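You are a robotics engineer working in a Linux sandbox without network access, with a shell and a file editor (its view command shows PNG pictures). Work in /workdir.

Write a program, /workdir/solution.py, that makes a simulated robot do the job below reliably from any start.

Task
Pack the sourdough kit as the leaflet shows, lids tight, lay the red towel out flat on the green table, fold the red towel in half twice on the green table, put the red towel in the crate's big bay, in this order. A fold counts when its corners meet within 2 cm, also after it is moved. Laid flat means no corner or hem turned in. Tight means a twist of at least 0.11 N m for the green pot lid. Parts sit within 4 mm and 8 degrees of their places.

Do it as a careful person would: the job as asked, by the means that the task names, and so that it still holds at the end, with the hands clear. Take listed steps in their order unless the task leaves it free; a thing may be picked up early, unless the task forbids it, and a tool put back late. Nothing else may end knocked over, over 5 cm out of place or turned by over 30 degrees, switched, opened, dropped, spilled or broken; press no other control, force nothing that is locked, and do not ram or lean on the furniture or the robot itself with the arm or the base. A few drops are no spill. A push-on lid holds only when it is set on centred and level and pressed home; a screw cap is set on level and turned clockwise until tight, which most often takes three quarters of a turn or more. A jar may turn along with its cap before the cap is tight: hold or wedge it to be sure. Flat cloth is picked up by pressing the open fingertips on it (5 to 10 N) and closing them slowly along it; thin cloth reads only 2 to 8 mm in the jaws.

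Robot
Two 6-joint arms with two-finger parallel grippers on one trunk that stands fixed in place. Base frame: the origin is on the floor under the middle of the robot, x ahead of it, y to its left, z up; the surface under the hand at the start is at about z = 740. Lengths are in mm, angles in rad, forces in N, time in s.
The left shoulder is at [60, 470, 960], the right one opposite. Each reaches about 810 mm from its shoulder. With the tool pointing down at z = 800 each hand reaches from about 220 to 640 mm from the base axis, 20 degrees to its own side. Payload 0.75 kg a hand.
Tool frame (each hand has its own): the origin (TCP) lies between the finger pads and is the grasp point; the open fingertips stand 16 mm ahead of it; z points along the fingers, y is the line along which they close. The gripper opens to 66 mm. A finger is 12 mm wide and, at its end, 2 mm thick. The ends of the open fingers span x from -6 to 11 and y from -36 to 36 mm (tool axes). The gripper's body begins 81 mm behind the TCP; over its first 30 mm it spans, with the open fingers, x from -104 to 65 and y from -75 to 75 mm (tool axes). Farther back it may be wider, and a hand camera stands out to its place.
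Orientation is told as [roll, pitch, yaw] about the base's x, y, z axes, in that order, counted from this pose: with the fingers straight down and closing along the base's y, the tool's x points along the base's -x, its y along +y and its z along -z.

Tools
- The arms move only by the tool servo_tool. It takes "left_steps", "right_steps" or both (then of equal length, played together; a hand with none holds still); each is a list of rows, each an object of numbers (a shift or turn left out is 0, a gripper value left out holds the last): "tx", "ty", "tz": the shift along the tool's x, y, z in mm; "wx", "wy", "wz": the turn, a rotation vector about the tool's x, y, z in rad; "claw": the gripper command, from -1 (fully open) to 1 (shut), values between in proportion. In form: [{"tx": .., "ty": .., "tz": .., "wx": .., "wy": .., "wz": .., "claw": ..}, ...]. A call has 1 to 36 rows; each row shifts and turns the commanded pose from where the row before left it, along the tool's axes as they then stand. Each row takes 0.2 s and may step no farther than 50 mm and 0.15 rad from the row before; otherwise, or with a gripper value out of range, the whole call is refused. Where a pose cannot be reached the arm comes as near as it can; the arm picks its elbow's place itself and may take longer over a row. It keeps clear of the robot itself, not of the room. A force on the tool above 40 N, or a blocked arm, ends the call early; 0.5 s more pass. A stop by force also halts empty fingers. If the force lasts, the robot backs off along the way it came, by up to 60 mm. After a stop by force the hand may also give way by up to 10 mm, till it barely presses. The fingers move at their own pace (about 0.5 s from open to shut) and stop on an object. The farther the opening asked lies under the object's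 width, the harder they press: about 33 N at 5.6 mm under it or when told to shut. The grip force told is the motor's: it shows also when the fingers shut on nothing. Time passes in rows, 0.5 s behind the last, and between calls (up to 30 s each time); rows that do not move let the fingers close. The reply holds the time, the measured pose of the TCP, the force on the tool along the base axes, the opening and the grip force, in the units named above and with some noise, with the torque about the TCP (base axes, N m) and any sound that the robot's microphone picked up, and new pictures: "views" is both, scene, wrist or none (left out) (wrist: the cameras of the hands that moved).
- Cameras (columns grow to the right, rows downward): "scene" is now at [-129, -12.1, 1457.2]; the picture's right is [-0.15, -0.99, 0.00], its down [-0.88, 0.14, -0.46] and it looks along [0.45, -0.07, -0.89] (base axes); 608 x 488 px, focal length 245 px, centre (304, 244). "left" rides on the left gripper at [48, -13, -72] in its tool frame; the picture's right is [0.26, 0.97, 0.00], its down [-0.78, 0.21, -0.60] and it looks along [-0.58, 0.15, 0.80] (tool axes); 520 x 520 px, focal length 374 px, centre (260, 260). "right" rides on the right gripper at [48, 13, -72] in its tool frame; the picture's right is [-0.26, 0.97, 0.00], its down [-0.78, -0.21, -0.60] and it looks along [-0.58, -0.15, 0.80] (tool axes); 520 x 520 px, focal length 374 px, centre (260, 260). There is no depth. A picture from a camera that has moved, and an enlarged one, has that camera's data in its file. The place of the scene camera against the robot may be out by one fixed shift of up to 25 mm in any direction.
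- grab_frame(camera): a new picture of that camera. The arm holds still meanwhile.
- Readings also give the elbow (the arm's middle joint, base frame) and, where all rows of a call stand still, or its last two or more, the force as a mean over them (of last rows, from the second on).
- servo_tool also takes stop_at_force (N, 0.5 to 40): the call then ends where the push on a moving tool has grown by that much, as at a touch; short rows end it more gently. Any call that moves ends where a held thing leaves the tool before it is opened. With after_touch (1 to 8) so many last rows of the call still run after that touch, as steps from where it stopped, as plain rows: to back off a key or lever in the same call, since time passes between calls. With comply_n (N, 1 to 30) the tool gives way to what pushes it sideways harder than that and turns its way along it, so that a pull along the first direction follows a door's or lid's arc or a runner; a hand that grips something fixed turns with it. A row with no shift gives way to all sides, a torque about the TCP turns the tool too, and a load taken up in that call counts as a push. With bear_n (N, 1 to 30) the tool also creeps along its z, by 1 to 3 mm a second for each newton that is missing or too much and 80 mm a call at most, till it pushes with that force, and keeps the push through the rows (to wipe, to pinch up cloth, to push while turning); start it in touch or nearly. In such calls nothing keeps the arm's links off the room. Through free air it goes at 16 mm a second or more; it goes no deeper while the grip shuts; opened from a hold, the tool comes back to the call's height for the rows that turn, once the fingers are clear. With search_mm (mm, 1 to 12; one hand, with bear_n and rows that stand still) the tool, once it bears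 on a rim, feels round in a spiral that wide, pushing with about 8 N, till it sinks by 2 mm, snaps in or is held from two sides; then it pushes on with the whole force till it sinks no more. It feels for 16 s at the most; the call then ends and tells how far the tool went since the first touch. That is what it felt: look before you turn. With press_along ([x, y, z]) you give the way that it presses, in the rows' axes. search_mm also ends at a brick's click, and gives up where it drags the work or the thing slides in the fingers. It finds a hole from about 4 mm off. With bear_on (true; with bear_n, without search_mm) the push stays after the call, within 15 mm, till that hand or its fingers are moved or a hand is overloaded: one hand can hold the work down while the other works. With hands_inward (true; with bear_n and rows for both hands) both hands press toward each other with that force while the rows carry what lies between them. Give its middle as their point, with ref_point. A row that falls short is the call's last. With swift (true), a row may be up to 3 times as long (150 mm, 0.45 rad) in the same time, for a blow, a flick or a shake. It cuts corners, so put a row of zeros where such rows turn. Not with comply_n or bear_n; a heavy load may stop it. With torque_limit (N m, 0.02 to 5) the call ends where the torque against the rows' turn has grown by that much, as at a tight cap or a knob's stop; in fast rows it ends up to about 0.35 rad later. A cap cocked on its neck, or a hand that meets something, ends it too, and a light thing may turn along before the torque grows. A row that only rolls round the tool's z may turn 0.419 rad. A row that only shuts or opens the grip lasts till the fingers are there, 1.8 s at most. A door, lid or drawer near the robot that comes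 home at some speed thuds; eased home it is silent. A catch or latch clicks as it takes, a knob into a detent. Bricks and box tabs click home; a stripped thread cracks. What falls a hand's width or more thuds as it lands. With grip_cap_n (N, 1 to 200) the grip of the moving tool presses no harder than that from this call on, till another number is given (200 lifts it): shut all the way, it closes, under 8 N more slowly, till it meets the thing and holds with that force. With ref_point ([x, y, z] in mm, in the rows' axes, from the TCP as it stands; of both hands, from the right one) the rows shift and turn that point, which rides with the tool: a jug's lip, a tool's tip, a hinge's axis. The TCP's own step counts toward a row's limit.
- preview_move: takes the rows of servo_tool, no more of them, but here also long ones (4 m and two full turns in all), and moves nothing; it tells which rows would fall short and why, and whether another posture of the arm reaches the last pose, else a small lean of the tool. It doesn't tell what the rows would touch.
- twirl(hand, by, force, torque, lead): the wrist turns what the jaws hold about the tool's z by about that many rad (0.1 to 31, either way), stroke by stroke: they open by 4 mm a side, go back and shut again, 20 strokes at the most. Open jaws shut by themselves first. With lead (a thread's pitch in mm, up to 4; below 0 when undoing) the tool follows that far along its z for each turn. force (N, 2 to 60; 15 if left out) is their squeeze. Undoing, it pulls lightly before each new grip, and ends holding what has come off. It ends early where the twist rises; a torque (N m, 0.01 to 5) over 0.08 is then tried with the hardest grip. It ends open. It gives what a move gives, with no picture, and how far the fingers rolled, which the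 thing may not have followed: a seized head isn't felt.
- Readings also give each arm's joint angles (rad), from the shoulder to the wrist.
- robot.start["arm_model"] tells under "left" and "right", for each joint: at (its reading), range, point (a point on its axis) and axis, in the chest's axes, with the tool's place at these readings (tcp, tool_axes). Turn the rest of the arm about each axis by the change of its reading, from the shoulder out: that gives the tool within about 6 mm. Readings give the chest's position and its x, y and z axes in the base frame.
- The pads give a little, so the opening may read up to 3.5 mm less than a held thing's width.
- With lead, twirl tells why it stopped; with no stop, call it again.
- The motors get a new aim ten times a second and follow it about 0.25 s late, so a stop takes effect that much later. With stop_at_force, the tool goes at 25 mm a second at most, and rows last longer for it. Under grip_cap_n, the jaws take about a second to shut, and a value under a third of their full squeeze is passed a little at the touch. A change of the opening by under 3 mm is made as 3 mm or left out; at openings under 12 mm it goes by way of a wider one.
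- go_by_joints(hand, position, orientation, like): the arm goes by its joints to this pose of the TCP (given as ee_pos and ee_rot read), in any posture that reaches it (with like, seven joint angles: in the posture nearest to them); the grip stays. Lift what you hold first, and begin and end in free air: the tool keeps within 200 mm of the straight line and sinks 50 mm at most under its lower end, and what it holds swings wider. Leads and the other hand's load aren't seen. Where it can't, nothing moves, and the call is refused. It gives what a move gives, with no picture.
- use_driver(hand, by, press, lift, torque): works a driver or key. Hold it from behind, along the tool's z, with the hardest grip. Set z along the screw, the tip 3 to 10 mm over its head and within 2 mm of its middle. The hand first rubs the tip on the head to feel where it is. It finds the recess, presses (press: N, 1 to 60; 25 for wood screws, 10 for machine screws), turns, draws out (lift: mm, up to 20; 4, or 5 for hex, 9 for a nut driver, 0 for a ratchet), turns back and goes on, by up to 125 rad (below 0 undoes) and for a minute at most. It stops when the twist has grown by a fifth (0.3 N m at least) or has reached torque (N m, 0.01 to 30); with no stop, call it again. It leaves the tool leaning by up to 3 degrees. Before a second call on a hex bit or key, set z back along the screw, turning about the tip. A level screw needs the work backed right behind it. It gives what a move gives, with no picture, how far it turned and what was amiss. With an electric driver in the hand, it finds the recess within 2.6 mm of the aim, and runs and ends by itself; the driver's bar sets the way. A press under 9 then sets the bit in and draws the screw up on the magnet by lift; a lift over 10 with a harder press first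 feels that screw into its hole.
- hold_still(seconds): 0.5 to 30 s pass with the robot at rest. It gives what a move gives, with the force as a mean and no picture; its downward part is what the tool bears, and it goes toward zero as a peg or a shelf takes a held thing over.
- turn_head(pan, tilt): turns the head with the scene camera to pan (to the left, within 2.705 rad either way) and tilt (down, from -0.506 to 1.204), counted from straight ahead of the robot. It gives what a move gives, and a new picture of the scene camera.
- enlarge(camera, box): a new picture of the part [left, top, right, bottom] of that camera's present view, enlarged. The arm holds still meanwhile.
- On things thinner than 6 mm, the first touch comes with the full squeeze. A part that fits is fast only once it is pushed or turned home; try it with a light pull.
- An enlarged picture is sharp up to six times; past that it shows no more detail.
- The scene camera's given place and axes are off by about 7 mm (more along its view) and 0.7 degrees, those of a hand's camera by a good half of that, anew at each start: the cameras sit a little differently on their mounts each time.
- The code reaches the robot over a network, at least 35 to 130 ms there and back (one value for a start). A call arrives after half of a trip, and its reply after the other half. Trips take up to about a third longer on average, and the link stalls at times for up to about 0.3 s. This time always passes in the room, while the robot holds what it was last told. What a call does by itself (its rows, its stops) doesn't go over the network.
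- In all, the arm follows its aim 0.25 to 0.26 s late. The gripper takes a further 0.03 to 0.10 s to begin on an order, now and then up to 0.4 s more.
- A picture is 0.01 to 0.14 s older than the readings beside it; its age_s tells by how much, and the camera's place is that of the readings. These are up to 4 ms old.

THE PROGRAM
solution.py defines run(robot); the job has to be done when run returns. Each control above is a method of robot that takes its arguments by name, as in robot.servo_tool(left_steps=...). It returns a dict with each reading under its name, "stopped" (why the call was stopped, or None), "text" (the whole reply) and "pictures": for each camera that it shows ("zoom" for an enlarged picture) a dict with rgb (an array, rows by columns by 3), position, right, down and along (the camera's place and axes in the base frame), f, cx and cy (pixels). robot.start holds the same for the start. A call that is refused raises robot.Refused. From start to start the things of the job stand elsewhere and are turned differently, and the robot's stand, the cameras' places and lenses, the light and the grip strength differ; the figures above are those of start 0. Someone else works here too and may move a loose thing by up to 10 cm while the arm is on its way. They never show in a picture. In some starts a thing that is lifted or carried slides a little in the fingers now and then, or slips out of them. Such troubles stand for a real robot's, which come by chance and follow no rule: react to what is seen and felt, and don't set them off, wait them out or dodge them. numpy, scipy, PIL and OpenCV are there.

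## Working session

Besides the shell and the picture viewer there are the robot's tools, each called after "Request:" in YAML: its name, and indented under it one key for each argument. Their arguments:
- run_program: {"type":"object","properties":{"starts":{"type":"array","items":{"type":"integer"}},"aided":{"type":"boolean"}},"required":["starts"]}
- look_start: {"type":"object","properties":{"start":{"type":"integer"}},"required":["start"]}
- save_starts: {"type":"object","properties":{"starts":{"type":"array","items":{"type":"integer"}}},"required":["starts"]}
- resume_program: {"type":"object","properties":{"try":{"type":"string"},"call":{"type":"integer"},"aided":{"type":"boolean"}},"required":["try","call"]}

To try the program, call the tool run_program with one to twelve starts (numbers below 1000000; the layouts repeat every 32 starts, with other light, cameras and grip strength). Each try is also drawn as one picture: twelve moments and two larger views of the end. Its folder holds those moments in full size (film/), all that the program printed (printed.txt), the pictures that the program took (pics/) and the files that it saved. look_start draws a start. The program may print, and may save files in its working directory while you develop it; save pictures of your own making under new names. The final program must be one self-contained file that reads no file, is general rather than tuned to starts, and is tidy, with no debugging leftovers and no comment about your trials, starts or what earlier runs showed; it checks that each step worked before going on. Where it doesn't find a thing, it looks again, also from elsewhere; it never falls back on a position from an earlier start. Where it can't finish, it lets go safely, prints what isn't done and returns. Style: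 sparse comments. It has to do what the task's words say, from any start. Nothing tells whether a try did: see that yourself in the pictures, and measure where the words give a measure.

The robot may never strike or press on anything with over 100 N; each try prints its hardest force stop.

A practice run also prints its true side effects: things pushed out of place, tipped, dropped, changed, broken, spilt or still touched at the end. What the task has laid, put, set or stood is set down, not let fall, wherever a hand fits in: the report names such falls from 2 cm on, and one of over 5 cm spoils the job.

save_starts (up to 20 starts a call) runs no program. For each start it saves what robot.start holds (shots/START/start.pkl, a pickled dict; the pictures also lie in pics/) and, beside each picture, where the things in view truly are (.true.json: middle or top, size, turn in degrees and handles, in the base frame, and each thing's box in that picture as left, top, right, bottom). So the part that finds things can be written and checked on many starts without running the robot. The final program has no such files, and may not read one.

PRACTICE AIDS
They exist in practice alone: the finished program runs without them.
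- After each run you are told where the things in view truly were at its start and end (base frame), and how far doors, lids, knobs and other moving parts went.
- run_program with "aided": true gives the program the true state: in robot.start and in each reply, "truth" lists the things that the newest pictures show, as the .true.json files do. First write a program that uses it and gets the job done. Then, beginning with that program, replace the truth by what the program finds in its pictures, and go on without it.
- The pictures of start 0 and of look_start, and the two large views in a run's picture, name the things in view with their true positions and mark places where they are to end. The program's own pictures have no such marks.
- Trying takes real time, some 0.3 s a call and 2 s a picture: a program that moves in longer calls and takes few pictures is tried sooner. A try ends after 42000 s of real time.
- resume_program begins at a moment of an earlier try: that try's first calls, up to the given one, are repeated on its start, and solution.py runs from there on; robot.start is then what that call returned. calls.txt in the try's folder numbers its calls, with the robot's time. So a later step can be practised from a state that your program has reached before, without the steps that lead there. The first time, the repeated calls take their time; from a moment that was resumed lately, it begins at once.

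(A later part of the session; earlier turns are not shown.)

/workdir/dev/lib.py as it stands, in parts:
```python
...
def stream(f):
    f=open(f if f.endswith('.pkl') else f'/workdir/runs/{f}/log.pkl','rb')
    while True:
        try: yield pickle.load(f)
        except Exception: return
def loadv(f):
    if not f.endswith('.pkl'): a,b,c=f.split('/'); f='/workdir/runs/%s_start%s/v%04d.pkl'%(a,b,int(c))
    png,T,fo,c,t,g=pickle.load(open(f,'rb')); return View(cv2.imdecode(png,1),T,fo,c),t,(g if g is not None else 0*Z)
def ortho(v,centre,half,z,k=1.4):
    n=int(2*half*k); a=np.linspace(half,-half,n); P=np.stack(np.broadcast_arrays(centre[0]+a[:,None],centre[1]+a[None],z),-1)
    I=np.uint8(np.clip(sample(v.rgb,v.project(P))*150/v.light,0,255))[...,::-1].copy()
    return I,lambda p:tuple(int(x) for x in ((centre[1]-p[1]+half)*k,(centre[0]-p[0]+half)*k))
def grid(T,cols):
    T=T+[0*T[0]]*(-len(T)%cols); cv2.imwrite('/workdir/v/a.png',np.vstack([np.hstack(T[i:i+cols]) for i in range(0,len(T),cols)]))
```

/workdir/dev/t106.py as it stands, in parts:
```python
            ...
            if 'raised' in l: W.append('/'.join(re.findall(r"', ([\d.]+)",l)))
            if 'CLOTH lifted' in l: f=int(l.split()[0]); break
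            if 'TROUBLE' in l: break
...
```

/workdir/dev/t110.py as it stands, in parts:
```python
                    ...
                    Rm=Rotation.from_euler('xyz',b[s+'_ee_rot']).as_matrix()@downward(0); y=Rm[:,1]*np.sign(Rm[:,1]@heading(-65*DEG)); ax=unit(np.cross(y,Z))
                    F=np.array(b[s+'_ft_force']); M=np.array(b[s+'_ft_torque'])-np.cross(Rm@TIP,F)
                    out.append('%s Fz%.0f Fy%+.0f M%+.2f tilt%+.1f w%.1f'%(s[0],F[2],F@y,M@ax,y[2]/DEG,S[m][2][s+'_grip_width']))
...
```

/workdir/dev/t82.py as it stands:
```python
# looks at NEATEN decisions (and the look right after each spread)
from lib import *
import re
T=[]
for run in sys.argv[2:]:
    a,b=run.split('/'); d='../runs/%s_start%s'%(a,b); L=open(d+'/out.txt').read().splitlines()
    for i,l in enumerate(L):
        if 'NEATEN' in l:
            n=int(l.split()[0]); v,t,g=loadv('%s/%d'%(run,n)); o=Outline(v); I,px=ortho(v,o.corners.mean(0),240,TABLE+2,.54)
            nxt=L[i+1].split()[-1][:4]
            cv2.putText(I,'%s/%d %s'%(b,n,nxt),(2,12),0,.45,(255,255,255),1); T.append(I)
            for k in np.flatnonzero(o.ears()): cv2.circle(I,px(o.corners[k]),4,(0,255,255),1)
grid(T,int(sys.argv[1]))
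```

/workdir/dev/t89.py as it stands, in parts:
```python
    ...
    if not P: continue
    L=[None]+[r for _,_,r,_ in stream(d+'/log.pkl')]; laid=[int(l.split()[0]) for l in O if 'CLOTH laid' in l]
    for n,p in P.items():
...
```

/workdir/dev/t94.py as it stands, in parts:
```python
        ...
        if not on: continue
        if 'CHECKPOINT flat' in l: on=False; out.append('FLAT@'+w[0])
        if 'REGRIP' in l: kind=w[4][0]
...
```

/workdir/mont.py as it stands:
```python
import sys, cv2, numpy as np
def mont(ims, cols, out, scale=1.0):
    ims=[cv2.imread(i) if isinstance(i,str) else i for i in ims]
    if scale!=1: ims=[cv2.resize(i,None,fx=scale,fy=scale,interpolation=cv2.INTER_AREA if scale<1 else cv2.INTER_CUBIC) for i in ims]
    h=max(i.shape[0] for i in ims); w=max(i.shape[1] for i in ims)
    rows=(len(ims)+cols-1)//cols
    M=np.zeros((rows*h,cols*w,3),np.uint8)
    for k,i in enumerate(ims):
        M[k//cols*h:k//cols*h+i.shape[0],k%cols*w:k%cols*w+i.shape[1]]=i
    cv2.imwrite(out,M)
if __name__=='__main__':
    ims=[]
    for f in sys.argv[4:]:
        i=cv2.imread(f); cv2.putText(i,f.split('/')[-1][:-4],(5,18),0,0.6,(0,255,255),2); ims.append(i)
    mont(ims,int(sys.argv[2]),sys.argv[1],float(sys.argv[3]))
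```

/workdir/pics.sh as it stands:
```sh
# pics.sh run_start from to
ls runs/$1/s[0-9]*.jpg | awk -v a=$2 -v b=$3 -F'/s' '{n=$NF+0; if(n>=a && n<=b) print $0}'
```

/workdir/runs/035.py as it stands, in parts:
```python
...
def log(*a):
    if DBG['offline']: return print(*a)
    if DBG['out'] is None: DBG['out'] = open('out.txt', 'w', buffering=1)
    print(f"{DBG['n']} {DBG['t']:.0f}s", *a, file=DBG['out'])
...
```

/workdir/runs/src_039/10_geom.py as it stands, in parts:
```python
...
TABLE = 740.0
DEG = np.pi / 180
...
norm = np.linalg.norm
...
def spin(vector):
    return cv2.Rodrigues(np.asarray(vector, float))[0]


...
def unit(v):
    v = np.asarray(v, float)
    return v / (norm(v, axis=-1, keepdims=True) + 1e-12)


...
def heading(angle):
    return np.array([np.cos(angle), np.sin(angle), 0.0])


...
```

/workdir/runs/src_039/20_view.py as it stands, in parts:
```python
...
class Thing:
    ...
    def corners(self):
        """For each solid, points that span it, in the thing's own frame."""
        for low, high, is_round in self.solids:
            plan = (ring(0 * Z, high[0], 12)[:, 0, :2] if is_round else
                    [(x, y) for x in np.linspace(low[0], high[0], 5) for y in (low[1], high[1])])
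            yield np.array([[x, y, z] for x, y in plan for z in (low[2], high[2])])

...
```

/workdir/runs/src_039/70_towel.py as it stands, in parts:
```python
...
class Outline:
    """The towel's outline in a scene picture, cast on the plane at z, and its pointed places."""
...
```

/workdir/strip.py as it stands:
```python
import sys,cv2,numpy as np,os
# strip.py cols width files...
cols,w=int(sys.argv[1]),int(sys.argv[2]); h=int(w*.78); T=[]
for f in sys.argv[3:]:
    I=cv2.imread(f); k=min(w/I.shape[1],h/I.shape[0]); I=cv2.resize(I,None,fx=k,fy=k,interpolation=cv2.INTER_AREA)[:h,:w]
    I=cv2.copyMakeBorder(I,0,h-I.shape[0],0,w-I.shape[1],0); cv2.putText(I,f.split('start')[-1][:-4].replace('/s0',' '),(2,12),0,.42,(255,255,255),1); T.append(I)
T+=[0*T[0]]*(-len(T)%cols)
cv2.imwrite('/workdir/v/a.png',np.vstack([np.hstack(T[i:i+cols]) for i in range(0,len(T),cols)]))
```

```bash
cd /workdir/dev && export OMP_NUM_THREADS=1; sed -i 's/np.cross(Rm@TIP,F)/np.cross(Rm@TIP,F)\/1000/; s/m=next(j for j in range(n+1,n+8) if \(.*\))$/m=next((j for j in range(n+1,min(n+8,len(S))) if \1),n+2)/' t110.py; python3 t110.py 035 037 038 039; grep -h "^[0-9]* [0-9]*s level" ../runs/039_start*/out.txt | awk '{printf "%s %s, ", $4,$5}'
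```

```text
35/0    l Fz20 Fy-7 M+0.48 tilt+2.2 w4.0  r Fz20 Fy+5 M-0.05 tilt-0.0 w3.6  
35/2    l Fz20 Fy+1 M+0.00 tilt+1.2 w3.5  r Fz21 Fy+1 M+0.12 tilt+4.6 w3.5  
35/3    l Fz18 Fy+3 M-0.27 tilt+0.9 w3.2  r Fz20 Fy+2 M+0.20 tilt+2.6 w3.2  
35/4    l Fz19 Fy-8 M+0.32 tilt+3.3 w4.0  r Fz19 Fy+6 M-0.32 tilt+2.9 w3.4  
35/6    l Fz20 Fy-3 M+0.19 tilt+1.0 w2.8  r Fz21 Fy+5 M-0.21 tilt-1.0 w3.6  
35/7    l Fz22 Fy-7 M+0.36 tilt+1.2 w3.6  r Fz21 Fy+7 M-0.05 tilt-1.2 w2.6  
35/9    l Fz19 Fy-8 M+0.58 tilt+1.4 w8.4  r Fz21 Fy+5 M-0.21 tilt+0.2 w8.4  in row 3 (left hand): the held thing left 
37/64   l Fz20 Fy-5 M+0.10 tilt+2.9 w3.8  r Fz21 Fy+4 M-0.04 tilt-0.1 w5.3  
37/65   l Fz20 Fy-0 M+0.18 tilt+0.3 w3.4  r Fz20 Fy-0 M+0.15 tilt+2.0 w3.6  
37/68   l Fz20 Fy-9 M+0.43 tilt+2.9 w4.5  r Fz22 Fy+4 M-0.16 tilt+2.8 w3.5  
37/74   l Fz21 Fy+0 M-0.03 tilt-0.9 w2.2  r Fz22 Fy+6 M-0.26 tilt+0.2 w3.8  in row 5 (right hand): the held thing left
37/78   l Fz19 Fy-7 M+0.32 tilt+0.0 w4.2  r Fz19 Fy+7 M-0.24 tilt+2.4 w3.0  
37/79   l Fz20 Fy+1 M+0.15 tilt-0.0 w2.2  r Fz19 Fy+6 M-0.11 tilt+2.5 w0.0  in row 3 (left hand): the held thing left 
37/79   l Fz20 Fy-9 M+0.39 tilt+0.2 w2.1  r Fz21 Fy+8 M-0.46 tilt+2.8 w2.0  in row 4 (right hand): the held thing left
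37/83   l Fz19 Fy-9 M+0.27 tilt+1.8 w2.3  r Fz22 Fy+5 M-0.17 tilt-1.4 w1.9  in row 2 (left hand): the held thing left 
38/67   l Fz20 Fy-8 M+0.54 tilt+0.4 w2.7  r Fz20 Fy+7 M-0.43 tilt+2.8 w2.7  in row 3 (left hand): the held thing left 
38/70   l Fz20 Fy-9 M+0.48 tilt+0.9 w2.8  r Fz19 Fy-0 M-0.05 tilt-1.0 w3.9  in row 5 (left hand): the held thing left 
38/73   l Fz21 Fy-9 M+0.33 tilt+1.3 w6.3  r Fz21 Fy+3 M-0.12 tilt+0.3 w3.4  
38/86   l Fz19 Fy-6 M+0.13 tilt-0.6 w2.9  r Fz20 Fy+1 M+0.10 tilt-3.4 w4.7  in row 2 (left hand): the held thing left 
38/89   l Fz20 Fy-7 M+0.21 tilt+0.2 w3.8  r Fz22 Fy+7 M-0.40 tilt-0.2 w2.9  
38/92   l Fz20 Fy-2 M+0.26 tilt-0.5 w3.4  r Fz22 Fy+8 M-0.39 tilt+4.9 w5.8  
39/12   l Fz21 Fy-8 M+0.20 tilt+1.4 w3.3  r Fz18 Fy+1 M+0.17 tilt-0.1 w3.3  in row 3 (left hand): the held thing left 
39/12   l Fz22 Fy-1 M-0.30 tilt+1.7 w2.8  r Fz20 Fy+2 M+0.02 tilt-0.3 w4.2  in row 2 (left hand): the held thing left 
39/16   l Fz19 Fy-7 M+0.27 tilt-1.5 w2.0  r Fz19 Fy+7 M-0.29 tilt+3.3 w2.2  in row 4 (left hand): the held thing left 
39/16   l Fz18 Fy+2 M-0.07 tilt-1.3 w2.8  r Fz20 Fy+7 M-0.29 tilt+3.0 w2.2  in row 4 (right hand): the held thing left
39/18   l Fz20 Fy-6 M+0.10 tilt-0.4 w2.9  r Fz17 Fy+3 M-0.07 tilt+4.0 w2.7  
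39/2    l Fz20 Fy-1 M-0.01 tilt+1.3 w2.6  r Fz16 Fy-0 M-0.15 tilt+5.1 w3.8  
39/2    l Fz19 Fy-6 M+0.06 tilt+1.5 w2.9  r Fz19 Fy+5 M-0.31 tilt+4.8 w2.6  
39/3    l Fz20 Fy-6 M+0.24 tilt+0.5 w3.2  r Fz19 Fy+5 M-0.19 tilt+2.7 w2.9  
39/3    l Fz21 Fy-8 M+0.34 tilt+0.7 w3.2  r Fz21 Fy+5 M-0.12 tilt+2.8 w2.2  in row 3 (right hand): the held thing left
39/7    l Fz21 Fy-3 M-0.05 tilt+1.4 w2.6  r Fz21 Fy+3 M+0.16 tilt-1.4 w4.0  in row 2 (left hand): the held thing left 
39/7    l Fz20 Fy-5 M-0.03 tilt+1.7 w4.6  r Fz20 Fy+1 M+0.24 tilt-1.6 w3.3  
39/7    l Fz22 Fy-8 M+0.12 tilt+1.6 w5.0  r Fz20 Fy+4 M-0.03 tilt-0.8 w4.0  
39/8    l Fz22 Fy-10 M+0.30 tilt-2.2 w3.0  r Fz21 Fy+3 M-0.25 tilt+1.5 w4.1  
39/9    l Fz21 Fy-11 M+0.40 tilt+0.9 w3.4  r Fz21 Fy-4 M+0.21 tilt-0.0 w3.6  
39/9    l Fz18 Fy-3 M+0.03 tilt+1.5 w1.9  r Fz22 Fy+8 M-0.31 tilt+0.3 w2.2  in row 2 (left hand): the held thing left 
['stopped in row 3 (left hand): the held thing left the tool; the commanded pose is now the measured one', 'stopped in row 5 (left hand): the held thing left the tool; the commanded pose is now the measured one', 'stopped in row 2 (left hand): the held thing left the tool; the commanded pose is now the measured one']
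left -0.24, right 0.17, left 0.40, right -0.06, left 0.10, right 0.29, left -0.32, right -2.81, left 0.23, right 0.04, left -0.32, right -2.75, left 0.17, right -0.68, left -0.16, right -0.19, left -0.37, right 0.17, left 0.13, right 0.35, left -0.88, right 0.48, left 0.10, right 0.14, left 0.32, right -0.25, left -0.33, right 0.05, 
```

```bash
cd /workdir/dev && export OMP_NUM_THREADS=1; cat > t111.py <<'E'
# corner offsets (along the packet) call by call from the fling to the bay; rows of 'held thing' stops
from lib import *
import re,collections
rows=collections.Counter()
for a in sys.argv[1:]:
    d='../runs/%s_start%s'%tuple(a.split('/')); O=open(d+'/out.txt').read().splitlines(); n0=next(int(l.split()[0]) for l in O if ' flung ' in l)
    S=[None]
    for name,k,r,t in stream(d+'/log.pkl'):
        T=[x for x in r.get('truth') or [] if x['name']=='red towel']; S.append((name,k,{q:v for q,v in r.items() if q not in('pictures','truth')},T[0] if T else None))
        if r.get('stopped') and 'held' in r['stopped']:
            st=k.get('left_steps') or k.get('right_steps'); rows[('c' if 'claw' in st[0] else '')+('m' if 'tx' in st[0] else ''),r['stopped'].split()[3]]+=1
    E=np.array(S[n0+1][3]['own_corners']); o=np.argsort(np.array(S[n0-1][3]['own_corners'])[:,0]); out=[]; last=None
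    for n in range(n0,min(n0+42,len(S))):
        name,k,r,T=S[n]
        if name!='servo_tool' or not T: continue
        C=np.array(T['own_corners']); u=spin(-42*DEG*Z)@unit((C.mean(0)-T['centre'])*(1,1,0)); s=np.int32(np.round(C[o]@u-(C@u).max()))
        if last is None or norm(C-last)>2.5: out.append('%d z%.0f %s'%(n-n0,r['right_ee_pos'][2]-756,','.join(map(str,s)))); last=C
    print(a,' | '.join(out))
print(rows)
E
python3 t111.py 035/0 035/4 037/64 037/65 037/68 037/78 038/89 038/92 039/18 039/12
```

```text
035/0 0 z38 -16,-5,-4,0 | 2 z15 -17,-6,-5,0 | 4 z10 -18,-6,-4,0 | 27 z3 -14,-2,-4,0 | 28 z12 -14,-3,-5,0 | 29 z76 -15,-4,-5,0 | 31 z14 -4,-1,-1,0
035/4 0 z34 -15,0,-1,-3 | 2 z11 -15,0,-1,-3 | 27 z3 -14,0,-2,-5 | 29 z81 -13,0,-2,-5 | 31 z16 -6,0,-2,-2
037/64 0 z32 -14,-1,0,0 | 1 z8 -14,0,0,0 | 25 z3 -14,0,0,-1 | 26 z14 -13,0,-1,-1 | 27 z30 -13,0,-1,-2 | 28 z11 -5,0,-3,-2
037/65 0 z40 -19,-8,0,-14 | 1 z14 -17,-6,0,-14 | 3 z8 -18,-6,0,-13 | 24 z8 -15,-5,0,-13 | 25 z14 -16,-5,0,-13 | 26 z13 -3,-2,0,-8
037/68 0 z37 -20,-8,0,-3 | 1 z13 -21,-8,0,-4 | 3 z5 -20,-7,0,-3 | 24 z3 -16,-4,0,-3 | 25 z14 -17,-4,0,-4 | 26 z44 -9,-6,-1,0 | 27 z14 -3,0,0,-3
037/78 0 z36 -10,-1,0,-14 | 1 z11 -10,-1,0,-14 | 3 z6 -10,-2,0,-16 | 24 z4 -8,0,-1,-16 | 25 z12 -9,0,-2,-17
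038/89 0 z27 -16,-7,0,-3 | 1 z7 -16,-6,0,-1 | 3 z7 -17,-7,0,-2 | 4 z8 -17,-7,0,-2 | 5 z12 -17,-6,0,-1 | 25 z4 -14,-4,0,-1 | 27 z40 -3,0,-2,0 | 28 z14 -5,-1,-1,0
038/92 0 z35 -10,-1,0,-7 | 1 z11 -11,-1,0,-7 | 3 z7 -12,-1,0,-11 | 24 z2 -11,-1,0,-11 | 25 z14 -10,0,0,-12
039/18 0 z27 -17,-2,0,-4 | 1 z5 -21,-3,0,-3 | 3 z2 -21,-3,0,-3 | 4 z11 -22,-4,0,-3 | 24 z-1 -21,-3,0,-8 | 25 z12 -21,-3,0,-8
039/12 0 z38 -30,0,0,-4 | 1 z13 -30,0,-1,-4 | 5 z20 -30,0,0,-10 | 24 z2 -29,0,0,-15 | 25 z10 -30,0,0,-16
Counter({('m', '4'): 4, ('m', '8'): 1, ('m', '11'): 1, ('m', '5'): 1, ('c', '3'): 1, ('c', '2'): 1})
```

```bash
cd /workdir/dev && export OMP_NUM_THREADS=1; python3 t94.py 039 2>&1 | cut -c1-330; python3 t82.py 8 039/5 039/15 039/17 && echo ok
```

```text
12 
  @191 r1[3] lF[1*|3 357] lF[1* 357] rF[1*|3* 310] rF[3* 310] lF[10*|3* 315] rT[1*|2* 339] rF[2 339] lT[1*|2 339] N FLAT@393 
  @553 r1[0] ! r1[0] lF[2*|0 482] rT[2*|1 356] N FLAT@686
15 
  @169 r1[3] lF[-|3 384] lT[0*|3 351] lF[0 351] rF[0|2 448] lT[13*|2 303] lF[13 303] rF[1*|3 383] rF[3 383] lF[1|- 358] lT[20*|- 258] lF[20* 258] rF[02*|1* 254] rF[1 254] ! r1[1 254] lF[2* 304] rF[1 332] lF[3|1 351] lT[2*|1 302] lF[2* 302] rF[2*|-* 358] rF[-* 358] lF[-*|-* 273] lF[- 273] rF[-|3 386] lT[0|3 358] N
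16 
  @225 l1[-*] ! r1[-*] rF[3|1 436] lT[2|1 354] N FLAT@379 
  @484 l1[1] rF[1|3 429] rT[1|2 290] N F N FLAT@664 
  @745
17 
  @157 r1[3] lF[-*|3 344] rT[-*|2* 414] lF[-*|2* 323] lT[1|2* 348] lF[1 348] lF[1* 248] rF[1*|3* 330] lT[0*|3* 281] N F N X F FLAT@563 
  @606 l1[10*]
18 
  @136 r1[3*] lF[-|3* 330] N FLAT@235 
  @419 r1[01*] lF[2* 370] rF[2*|0 428] lT[3*|0* 328] N X F FLAT@640 
  @683 l1[23*] rT[23*|0* 370] rF[0* 370] lF[2|0* 422]
2 
  @202 l1[3*] rF[3*|1* 476] lT[2*|1* 357] N FLAT@312 
  @386 l1[1] rF[1*|3 395] rT[1*|2 295] N FLAT@508 
  @530 l1[0*] rF[0*|2* 389] rT[0*|3 329] N X F FLAT@707
3 
  @117 r1[3*] lF[1|3* 351] rT[1|2* 305] N F N F FLAT@312 
  @495 r1[0*] lF[3*|0* 332] lF[3* 332] rF[3*|1* 384] lT[2|1* 346] N FLAT@636
5 
  @156 r1[-*] ! r1[-*] ! r1[-] lF[-|- 470] lT[-|- 317] N N F N N F r1[-] lF[-*|- 468] lT[-|- 276] N F N N F N r1[-*] lF[-*|-* 381] lF[-* 381] rF[-*|-* 313]
6 
  @157 l1[-*] rF[-*|-* 376] lT[-|-* 340] lF[- 340] lF[-* 308] rF[-*|-* 481] rT[-*|-* 319] rF[-* 319] lT[-*|-* 328] lF[-* 328] rT[-*|-* 446] rT[-*|-* 333] rF[-* 333] lF[-|-* 434] rT[-*|-* 338] N F r1[-] lF[-*|-* 388] lF[-* 388] rF[-*|- 351]
7 
  @137 l1[-*] rF[-*|-* 469] lT[-*|- 350] N FLAT@247 
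  @323 l1[-] rF[-|-* 376] rT[-|- 313] N FLAT@431 
  @500 l1[-] rF[-|-* 344] rT[-|-* 309] N FLAT@619 
  @688 l1[-]
8 
  @195 r1[-*] lF[-|-* 429] rT[-|- 344] N FLAT@305 
  @375 l1[-] rF[-|-* 351] rT[-|- 320] rF[- 320] lF[-*|- 363] lF[-* 363] rF[-*|- 247] rF[- 247] lF[-*|- 459] rF[-*|- 266] rF[- 266] lF[-*|- 409] lT[-|- 339] N F X
9 
  @136 r1[-*] lF[-*|-* 423] rT[-*|- 365] N FLAT@244 
  @333 l1[-] rF[-* 361] lT[-*|-* 392] lF[-* 392] rF[-*|- 476] lT[-|- 355] N FLAT@505 
  @609 l1[-] rT[-|- 317] rF[- 317] lT[-*|- 336]
ok
```

View /workdir/v/a.png

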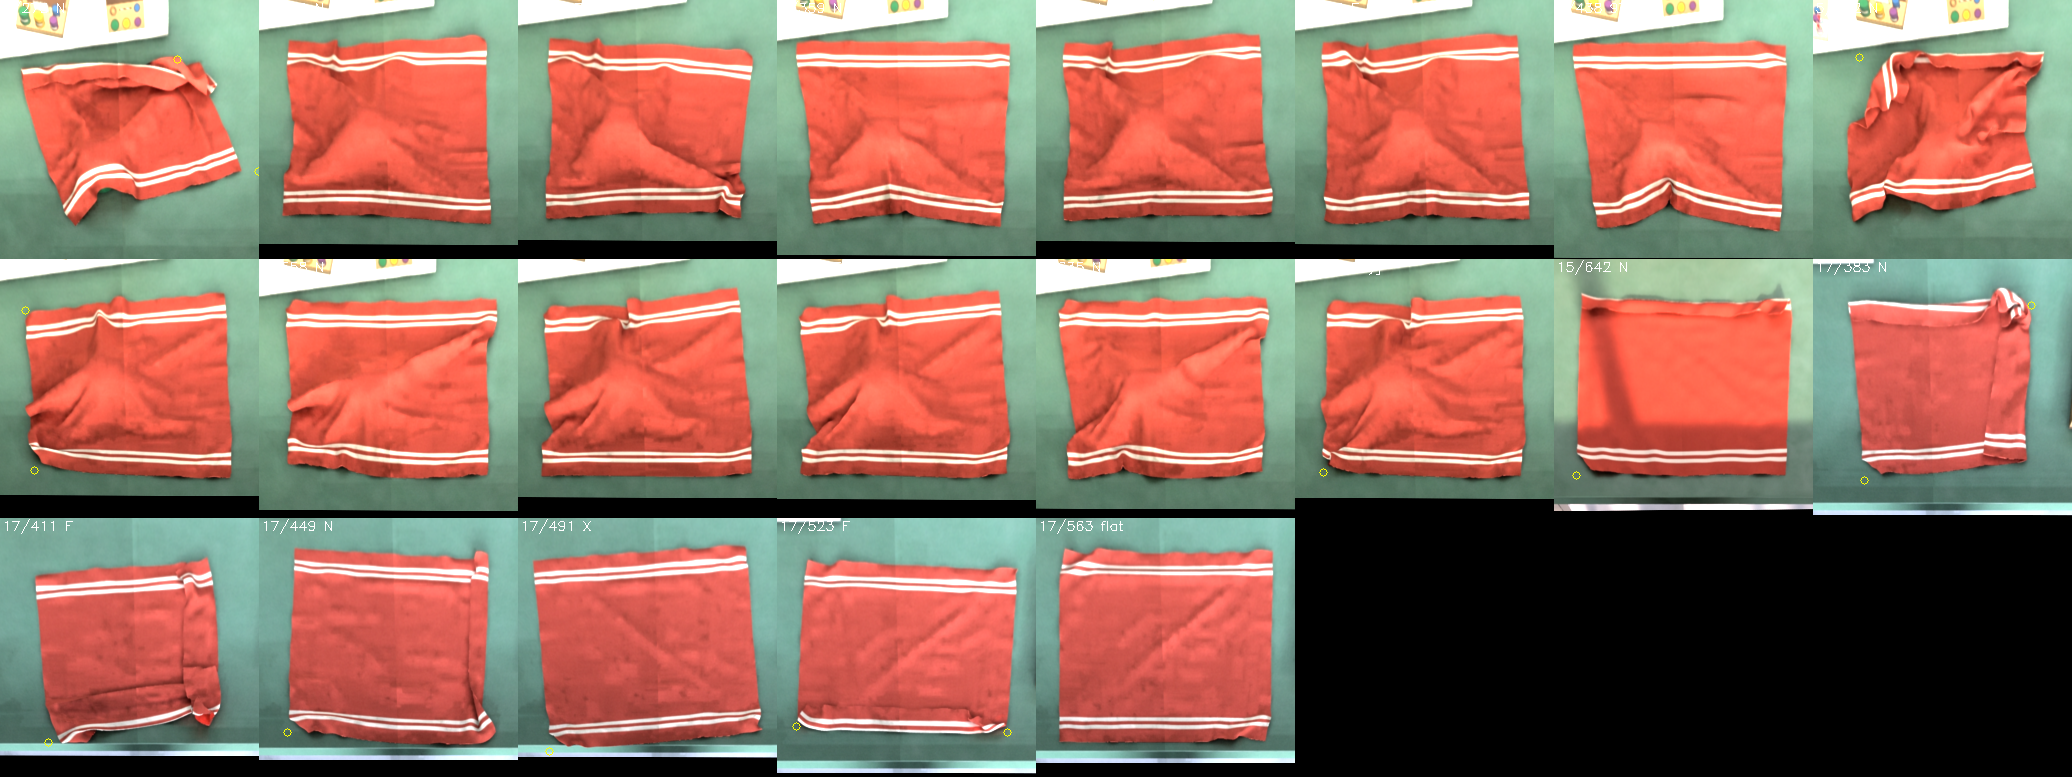

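```bash
cd /workdir/dev && export OMP_NUM_THREADS=1; cat > t112.py <<'E'
# fold 1: top minus bottom corner (across, along) when lifted, laid, released, ironed
from lib import *
import re
H=heading(25*DEG); U=np.cross(Z,H); T=[]
for a in sys.argv[1:]:
    d='../runs/%s_start%s'%tuple(a.split('/')); O=open(d+'/out.txt').read().splitlines(); C=[None]; L=[None]
    for name,k,r,t in stream(d+'/log.pkl'):
        Q=[x for x in r.get('truth') or [] if x['name']=='red towel']; C.append(np.array(Q[0]['own_corners']) if Q else None); L.append(r.get('stopped'))
    for l in O:
        if ' GAP1 ' not in l: continue
        e=int(l.split()[0]); fl,f,h=(max(int(x.split()[0]) for x in O if k in x and int(x.split()[0])<e) for k in('CHECKPOINT flat','CLOTH lifted','CLOTH laid'))
        n=max(int(x.split()[0]) for x in O if ' raised ' in x and int(x.split()[0])<e); A=C[fl]-C[fl].mean(0); out=[]
        for side in(-1,1):
            i,j=[next(k for k in range(4) if A[k,1]*side>0 and A[k,0]*q>0) for q in(-1,1)]
            g=lambda m:'(%d,%d)'%((C[m][j]-C[m][i])@H,side*(C[m][j]-C[m][i])@U)
            out.append('mv %d,%d lift %d laid %s rel %s end %s z%d |'%((C[n]-C[fl])[i,0],(C[n]-C[fl])[j,0],C[f][i,2]-C[f][j,2],g(h),g(h+6),g(e),C[e][i,2]-740))
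        print(a,e,*l.split()[3:6],*out,'STOP'*any(L[fl:f]))
        v,t,g=loadv('%s/%d'%(a,e)); o=Outline(v); I,px=ortho(v,o.corners.mean(0),230,TABLE+2,.75); cv2.putText(I,'%s %d gap %s'%(a,e,l.split()[4]),(2,12),0,.45,(255,255,255),1)
        for c in C[e]+g: cv2.circle(I,px(c),3,(0,255,255),1)
        T.append(I)
grid(T,4)
E
python3 t112.py 039/2 039/3 039/12 039/16 039/17 039/18
```

```text
039/2 346 38 6 True mv 20,-15 lift -2 laid (2,0) rel (3,0) end (3,0) z1 | mv 17,-17 lift 0 laid (5,-1) rel (4,-1) end (5,-1) z6 | 
039/2 741 38 14 False mv 23,-13 lift -2 laid (8,9) rel (7,9) end (7,10) z1 | mv 15,-20 lift 0 laid (10,-9) rel (9,-8) end (10,-9) z1 | 
039/3 346 44 10 True mv 22,-12 lift 6 laid (10,2) rel (9,2) end (9,3) z1 | mv 15,-16 lift -5 laid (1,-5) rel (1,-5) end (1,-4) z3 | 
039/3 670 38 26 True mv 15,-16 lift -4 laid (3,-3) rel (3,-4) end (3,-4) z5 | mv 19,-17 lift 5 laid (21,15) rel (21,15) end (21,15) z1 | 
039/12 427 38 23 True mv 20,-16 lift 2 laid (5,3) rel (5,2) end (5,2) z1 | mv 21,-11 lift -10 laid (0,-17) rel (0,-17) end (3,-12) z1 | 
039/12 720 44 10 True mv 17,-18 lift -1 laid (4,-6) rel (4,-7) end (4,-6) z1 | mv 19,-15 lift 1 laid (8,2) rel (9,2) end (9,2) z2 | 
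039/16 413 38 6 True mv 20,-15 lift -1 laid (4,-2) rel (4,-2) end (4,-2) z1 | mv 19,-15 lift 1 laid (4,0) rel (5,0) end (4,1) z1 | 
039/16 698 44 9 False mv 34,-29 lift -11 laid (2,6) rel (2,6) end (2,6) z1 | mv 14,-14 lift -4 laid (4,-6) rel (4,-5) end (3,-6) z6 | 
039/17 597 44 38 False mv 22,-10 lift 3 laid (6,11) rel (7,12) end (7,11) z1 | mv 43,-14 lift 7 laid (19,-26) rel (19,-26) end (23,-22) z1 | 
039/18 269 38 19 True mv 18,-15 lift 1 laid (18,-3) rel (19,-3) end (19,-3) z1 | mv 17,-18 lift -4 laid (3,-2) rel (3,-2) end (2,-1) z1 | 
039/18 674 44 46 False mv 14,-23 lift -40 laid (-38,5) rel (-39,4) end (-39,4) z5 | mv 17,-15 lift 0 laid (8,-14) rel (8,-14) end (8,-16) z1 | 
```

View /workdir/v/a.png

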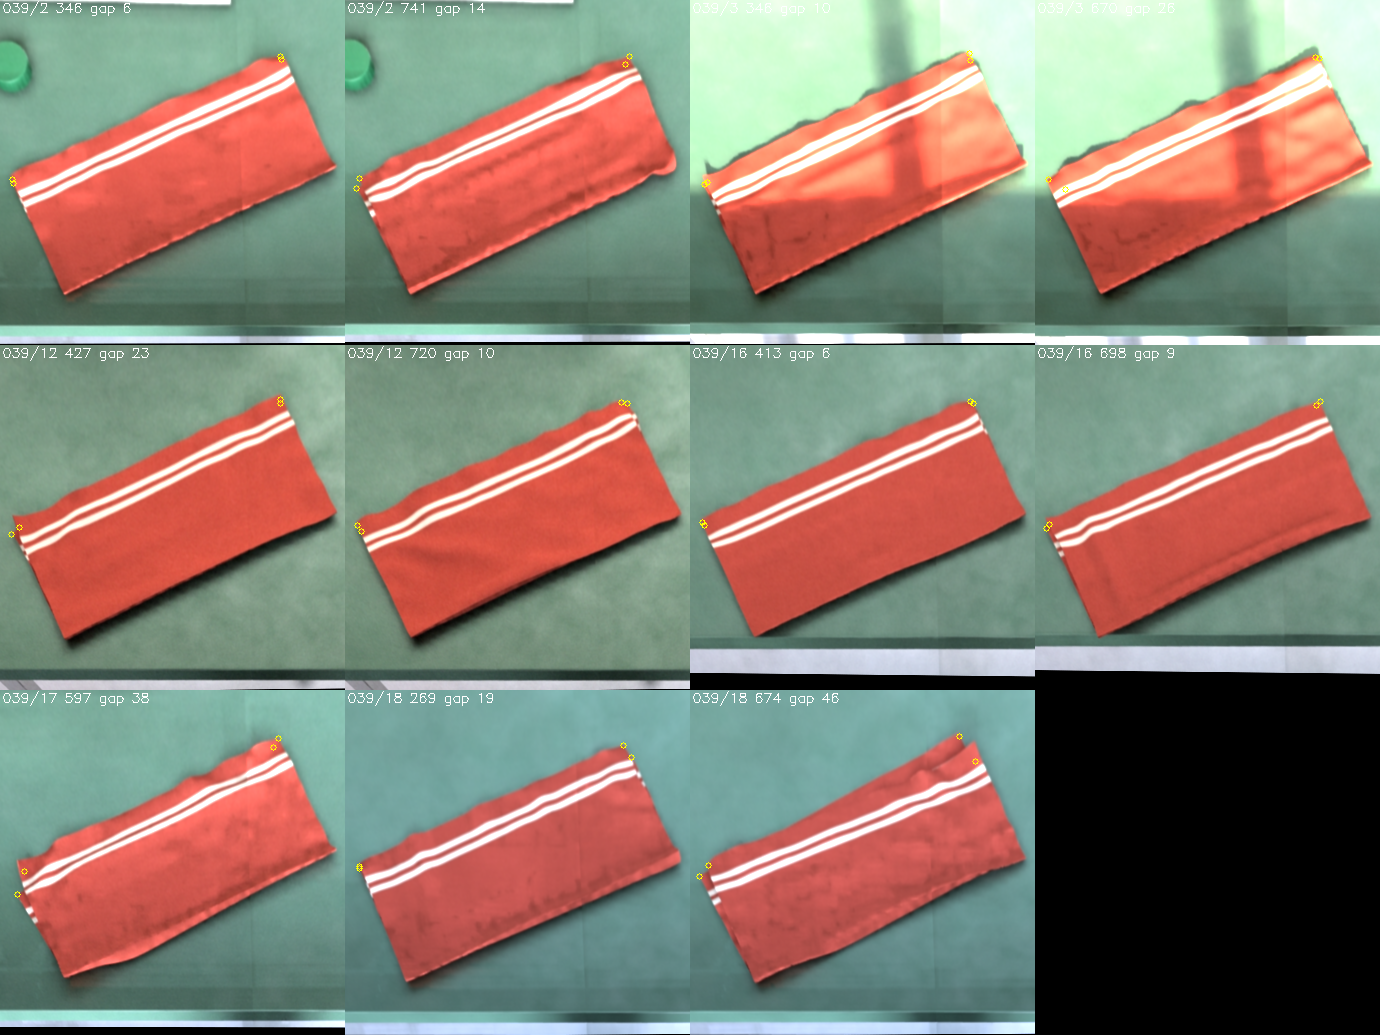

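```bash
cd /workdir && for a in "3 636 670" "18 235 269" "12 393 427" "2 312 346"; do set -- $a; echo "== $1"; awk -v a=$2 -v b=$3 '$1>=a && $1<=b' runs/039_start$1/out.txt | grep "CLOTH" | cut -c1-130; done; bash pics.sh 039_start3 636 670; sed -n 46,70p dev/dbg.py
```

```text
== 3
636 1064s   CLOTH  [[254, -155, 741], [602, -161, 741], [595, 231, 741], [244, 218, 749]] 0.99 757.0 {}
638 1064s   CLOTH  [[254, -155, 741], [602, -161, 741], [595, 231, 741], [244, 218, 749]] 0.99 757.0 {}
648 1080s   CLOTH lifted [[434, -162, 797], [434, -165, 801], [429, 227, 794], [405, 219, 799]] 0.07 973.0 {}
652 1093s   CLOTH hung [[631, 0, 756], [645, 5, 769], [475, 358, 751], [461, 347, 753]] 0.1 928.0 {}
654 1097s   CLOTH laid [[608, -13, 744], [610, -8, 742], [443, 349, 741], [430, 326, 741]] 0.49 765.0 {}
662 1109s   CLOTH  [[608, -13, 745], [609, -8, 743], [443, 349, 741], [430, 326, 741]] 0.51 755.0 {}
670 1122s   CLOTH  [[608, -13, 745], [609, -8, 743], [446, 349, 741], [433, 326, 741]] 0.51 754.0 {}
== 18
235 414s   CLOTH  [[619, 235, 741], [267, 235, 741], [272, -156, 742], [623, -151, 742]] 0.99 747.0 {}
237 414s   CLOTH  [[619, 235, 741], [267, 235, 741], [272, -156, 742], [623, -151, 742]] 0.99 747.0 {}
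247 431s   CLOTH lifted [[458, 231, 797], [437, 235, 793], [441, -156, 794], [446, -156, 793]] 0.06 971.0 {}
251 444s   CLOTH hung [[474, 356, 751], [469, 357, 748], [628, -1, 755], [648, 5, 764]] 0.1 926.0 {}
253 448s   CLOTH laid [[443, 342, 743], [439, 343, 741], [592, -22, 741], [607, -11, 741]] 0.49 769.0 {}
261 459s   CLOTH  [[443, 342, 743], [439, 343, 741], [591, -22, 741], [607, -11, 741]] 0.51 760.0 {}
269 476s   CLOTH  [[445, 342, 743], [442, 342, 741], [591, -21, 741], [607, -10, 741]] 0.51 760.0 {}
== 12
393 666s   CLOTH  [[266, 222, 745], [609, 202, 761], [611, -181, 741], [262, -172, 744]] 0.99 761.0 {}
395 666s   CLOTH  [[266, 222, 745], [609, 202, 761], [611, -181, 741], [262, -172, 744]] 0.99 761.0 {}
405 682s   CLOTH lifted [[449, 215, 793], [475, 191, 803], [444, -183, 798], [430, -179, 800]] 0.07 974.0 {}
409 696s   CLOTH hung [[461, 360, 748], [499, 356, 759], [656, 11, 761], [638, 8, 757]] 0.12 925.0 {}
411 700s   CLOTH laid [[435, 351, 741], [442, 335, 766], [612, -8, 747], [606, -7, 741]] 0.5 766.0 {}
419 712s   CLOTH  [[435, 350, 741], [443, 334, 766], [612, -8, 747], [606, -8, 741]] 0.51 766.0 {}
427 725s   CLOTH  [[432, 350, 741], [441, 340, 760], [612, -8, 747], [606, -8, 741]] 0.51 760.0 {}
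== 2
312 494s   CLOTH  [[277, -159, 743], [630, -157, 741], [628, 235, 741], [274, 235, 741]] 1.0 747.0 {}
314 494s   CLOTH  [[277, -159, 743], [630, -157, 741], [628, 235, 741], [274, 235, 741]] 1.0 747.0 {}
324 516s   CLOTH lifted [[444, -161, 795], [464, -158, 797], [468, 230, 795], [444, 233, 795]] 0.06 972.0 {}
328 529s   CLOTH hung [[626, -3, 751], [654, 12, 764], [480, 358, 748], [464, 355, 747]] 0.1 923.0 {}
330 532s   CLOTH laid [[608, -8, 741], [610, -7, 741], [445, 349, 747], [439, 348, 746]] 0.49 763.0 {}
338 544s   CLOTH  [[607, -8, 741], [610, -7, 741], [444, 349, 747], [439, 348, 746]] 0.51 754.0 {}
346 557s   CLOTH  [[607, -8, 741], [610, -7, 741], [447, 350, 747], [441, 349, 746]] 0.51 754.0 {}
runs/039_start3/s0636_look.jpg
runs/039_start3/s0638_look.jpg
runs/039_start3/s0648_lifted.jpg
runs/039_start3/s0652_hung.jpg
runs/039_start3/s0654_laid.jpg
runs/039_start3/s0662_look.jpg
runs/039_start3/s0670_look.jpg
def snap(rig, tag, cams=()):
    if DBG['offline']: return
    u = rig.head.project(np.array([470, 60, 830.]))
    rgb = rig.call('enlarge', camera='scene', box=[u[0] - 115, u[1] - 92, u[0] + 115, u[1] + 92])['pictures']['zoom']['rgb']
    cv2.imwrite(f"s{DBG['n']:04d}_{tag}.jpg", np.asarray(rgb)[..., ::-1])
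    cloth(tag)
    for c in cams:
        cv2.imwrite(f"s{DBG['n']:04d}_{tag}_{c}.jpg", np.asarray(rig.call('grab_frame', camera=c)['pictures'][c]['rgb'])[..., ::-1])
def cloth(tag=''):
    t = DBG['truth'].get('red towel')
    if t: log('  CLOTH', tag, np.int32(t['own_corners']).tolist(), t['lies_open'], t['top_z'], {k: v for k, v in t.items() if k not in ('name', 'centre', 'corners', 'own_corners', 'lies_open', 'top_z', 'box')})
def show_outline(view, o):
    if DBG['offline']: return
    I = np.uint8(view.rgb[..., ::-1]).copy()
    for p in view.project(o.points[::3]): cv2.circle(I, tuple(map(int, p)), 1, (255, 255, 0), -1)
    for t in o.tips:
        a, b = view.project(np.array([t.point, t.point + 25 * t.out]))
        cv2.line(I, tuple(map(int, a)), tuple(map(int, b)), (0, 255, 255), 2); cv2.putText(I, '%.0f' % (t.angle / DEG), tuple(map(int, b)), 0, .7, (0, 255, 255), 2)
        if t.hem is not None: cv2.line(I, tuple(map(int, a)), tuple(map(int, view.project(t.point + 45 * t.hem))), (255, 0, 0), 3)
    I = cv2.copyMakeBorder(I, 0, 0, 0, max(660 - I.shape[1], 0), 0)
    x = int(np.clip(view.project(o.points).mean(0)[0] - 330, 0, I.shape[1] - 660))
    cv2.imwrite(f"s{DBG['n']:04d}_look.jpg", I[:, x:x + 660])
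    log('  look', 'area %.3f flaw %.1f' % (o.area, o.flaw()), o.sides, np.int32(o.corners[:, :2]).tolist(), [(np.int32(t.point[:2]).tolist(), int(t.angle / DEG)) for t in o.tips]); cloth()
    _pickle.dump((cv2.imencode('.png', np.uint8(view.rgb + .5))[1], view.T, view.f, view.centre + .5, DBG['truth'].get('red towel'), DBG.get('gauge')), open(f"v{DBG['n']:04d}.pkl", 'wb'))
def checkpoint(scene, tag, **more):
```

```bash
cd /workdir && python3 strip.py 4 480 runs/039_start3/s0638_look.jpg runs/039_start3/s0648_lifted.jpg runs/039_start3/s0652_hung.jpg runs/039_start3/s0654_laid.jpg runs/039_start18/s0237_look.jpg runs/039_start18/s0247_lifted.jpg runs/039_start18/s0251_hung.jpg runs/039_start18/s0253_laid.jpg $(ls runs/039_start18/s02[89]*_{lifted,hung,laid}.jpg runs/039_start18/s0300_look.jpg) && echo ok
```

```text
ok
```

View /workdir/v/a.png

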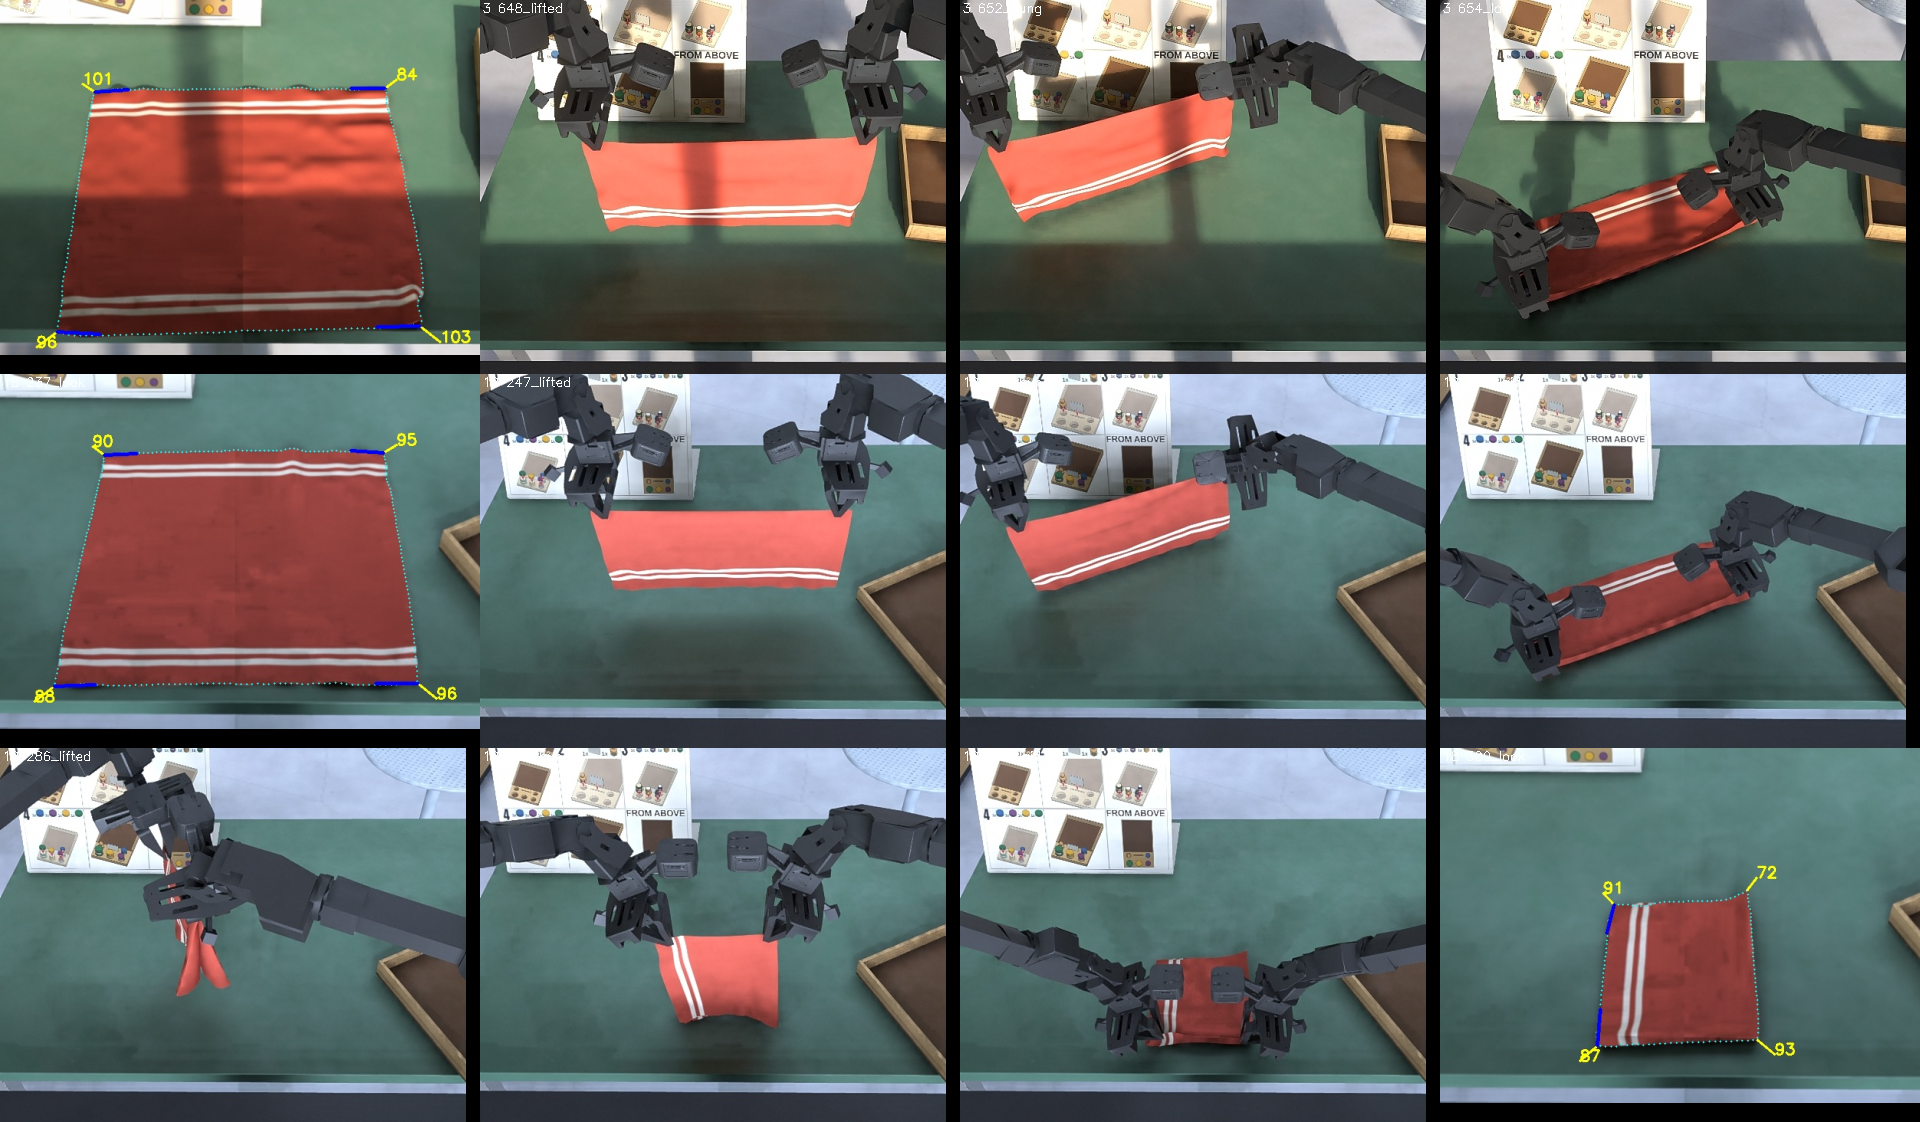

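```bash
cd /workdir && sed -n 19,31p dev/dbg.py; sed -n 70,100p dev/dbg.py; sed -n 350,358p runs/039_start2/calls.txt | cut -c1-200; grep -h "FOLD1" runs/039_start{2,3,16}/out.txt; cat runs/03[0-9]_start*/out.txt | grep -o "STOP.*held\|stopped in row [0-9]* ([a-z]* hand): the held" | sed 's/(.*//' | sort | uniq -c | sort -rn | head -12; grep -n "grip_cap" src/*.py | cut -c1-140
```

```text
def log(*a):
    if DBG['offline']: return print(*a)
    if DBG['out'] is None: DBG['out'] = open('out.txt', 'w', buffering=1)
    print(f"{DBG['n']} {DBG['t']:.0f}s", *a, file=DBG['out'])
def record(name, k, r):
    DBG['n'] += 1; DBG['t'] = r.get('time_s', DBG['t'])
    for t in r.get('truth') or []: DBG['truth'][t['name']] = t
    if DBG['offline']: return
    if DBG['log'] is None: DBG['log'] = open('log.pkl', 'wb')
    _pickle.dump((name, k, {a: b for a, b in r.items() if a != 'pictures'}, _time.time() - DBG['t0']), DBG['log']); DBG['log'].flush()
    odd = {a: b for a, b in r.items() if not a.startswith(('left_', 'right_', 'chest', 'head')) and 'joints allow' not in a and 'times; it has' not in a and a != 'taken' and not a.startswith(('stops so', 'stopped in')) and a not in ('pictures', 'text', 'truth', 'time_s') and b is not None}
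    if odd: log('  !', name, odd)
def show(tag, view, things=(), others=()):
def checkpoint(scene, tag, **more):
    rig = scene.rig
    st = dict(arms=[{k: v for k, v in vars(a).items() if k not in ('rig', 'load')} for a in rig.arms], head=(rig.head.T, rig.head.f, rig.head.centre + .5, rig.head.size),
              things={t.name: t.T for t in [scene.table, scene.crate, scene.rest] + scene.parts}, packed=[t.name for t in scene.packed], towel=scene.towel, leaflet=scene.leaflet, more=more, gauge=DBG.get('gauge', 0))
    _pickle.dump(st, open(f"ck_{DBG['n']:04d}_{tag}.pkl", 'wb')); log('CHECKPOINT', tag)
def restore(robot):
    import base64, zlib
    S = _pickle.loads(zlib.decompress(base64.b64decode(STATE)))
    now = robot.hold_still(seconds=0.5)['time_s']; st = S[min(S, key=lambda t: abs(t + 0.7 - now))]; log('RESUME', st['more']['name'], now)
    rig = Rig.__new__(Rig); rig.robot, rig.reply, rig.sounds = robot, robot.start, ''
    rig.arms = rig.left, rig.right = Arm.__new__(Arm), Arm.__new__(Arm)
    for a, d in zip(rig.arms, st['arms']): vars(a).update(d, rig=rig, load=None)
    T, f, c, size = st['head']; rig.head = View(np.zeros((size[1], size[0], 3)), T, f, c)
    rig.call('hold_still', seconds=0.5)
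    s = Scene(rig)
    for t in [s.table, s.crate, s.rest] + s.parts: t.T = st['things'][t.name]
    s.packed = [t for t in s.parts if t.name in st['packed']]; s.towel, s.leaflet = st['towel'], st['leaflet']; DBG['gauge'] = st['gauge']
    return rig, s, st['more']
350 565.1 s servo_tool
351 565.1 s enlarge
352 565.2 s enlarge
353 566.9 s servo_tool
354 569.5 s servo_tool
355 572.7 s servo_tool
356 574.1 s servo_tool
357 575.7 s servo_tool
358 577.2 s servo_tool
312 494s FOLD1 38 real 1620
508 817s FOLD1 44 real 3635
707 1163s FOLD1 38 real 5024
312 557s FOLD1 44 real 2584
636 1064s FOLD1 38 real 4932
379 629s FOLD1 38 real 2515
664 1152s FOLD1 44 real 4861
     20 stopped in row 5 
     12 stopped in row 4 
     10 stopped in row 2 
      8 stopped in row 3 
      4 stopped in row 1 
      3 stopped in row 8 
      3 stopped in row 11 
      2 stopped in row 12 
      2 stopped in row 10 
      1 stopped in row 7 
      1 stopped in row 17 
```

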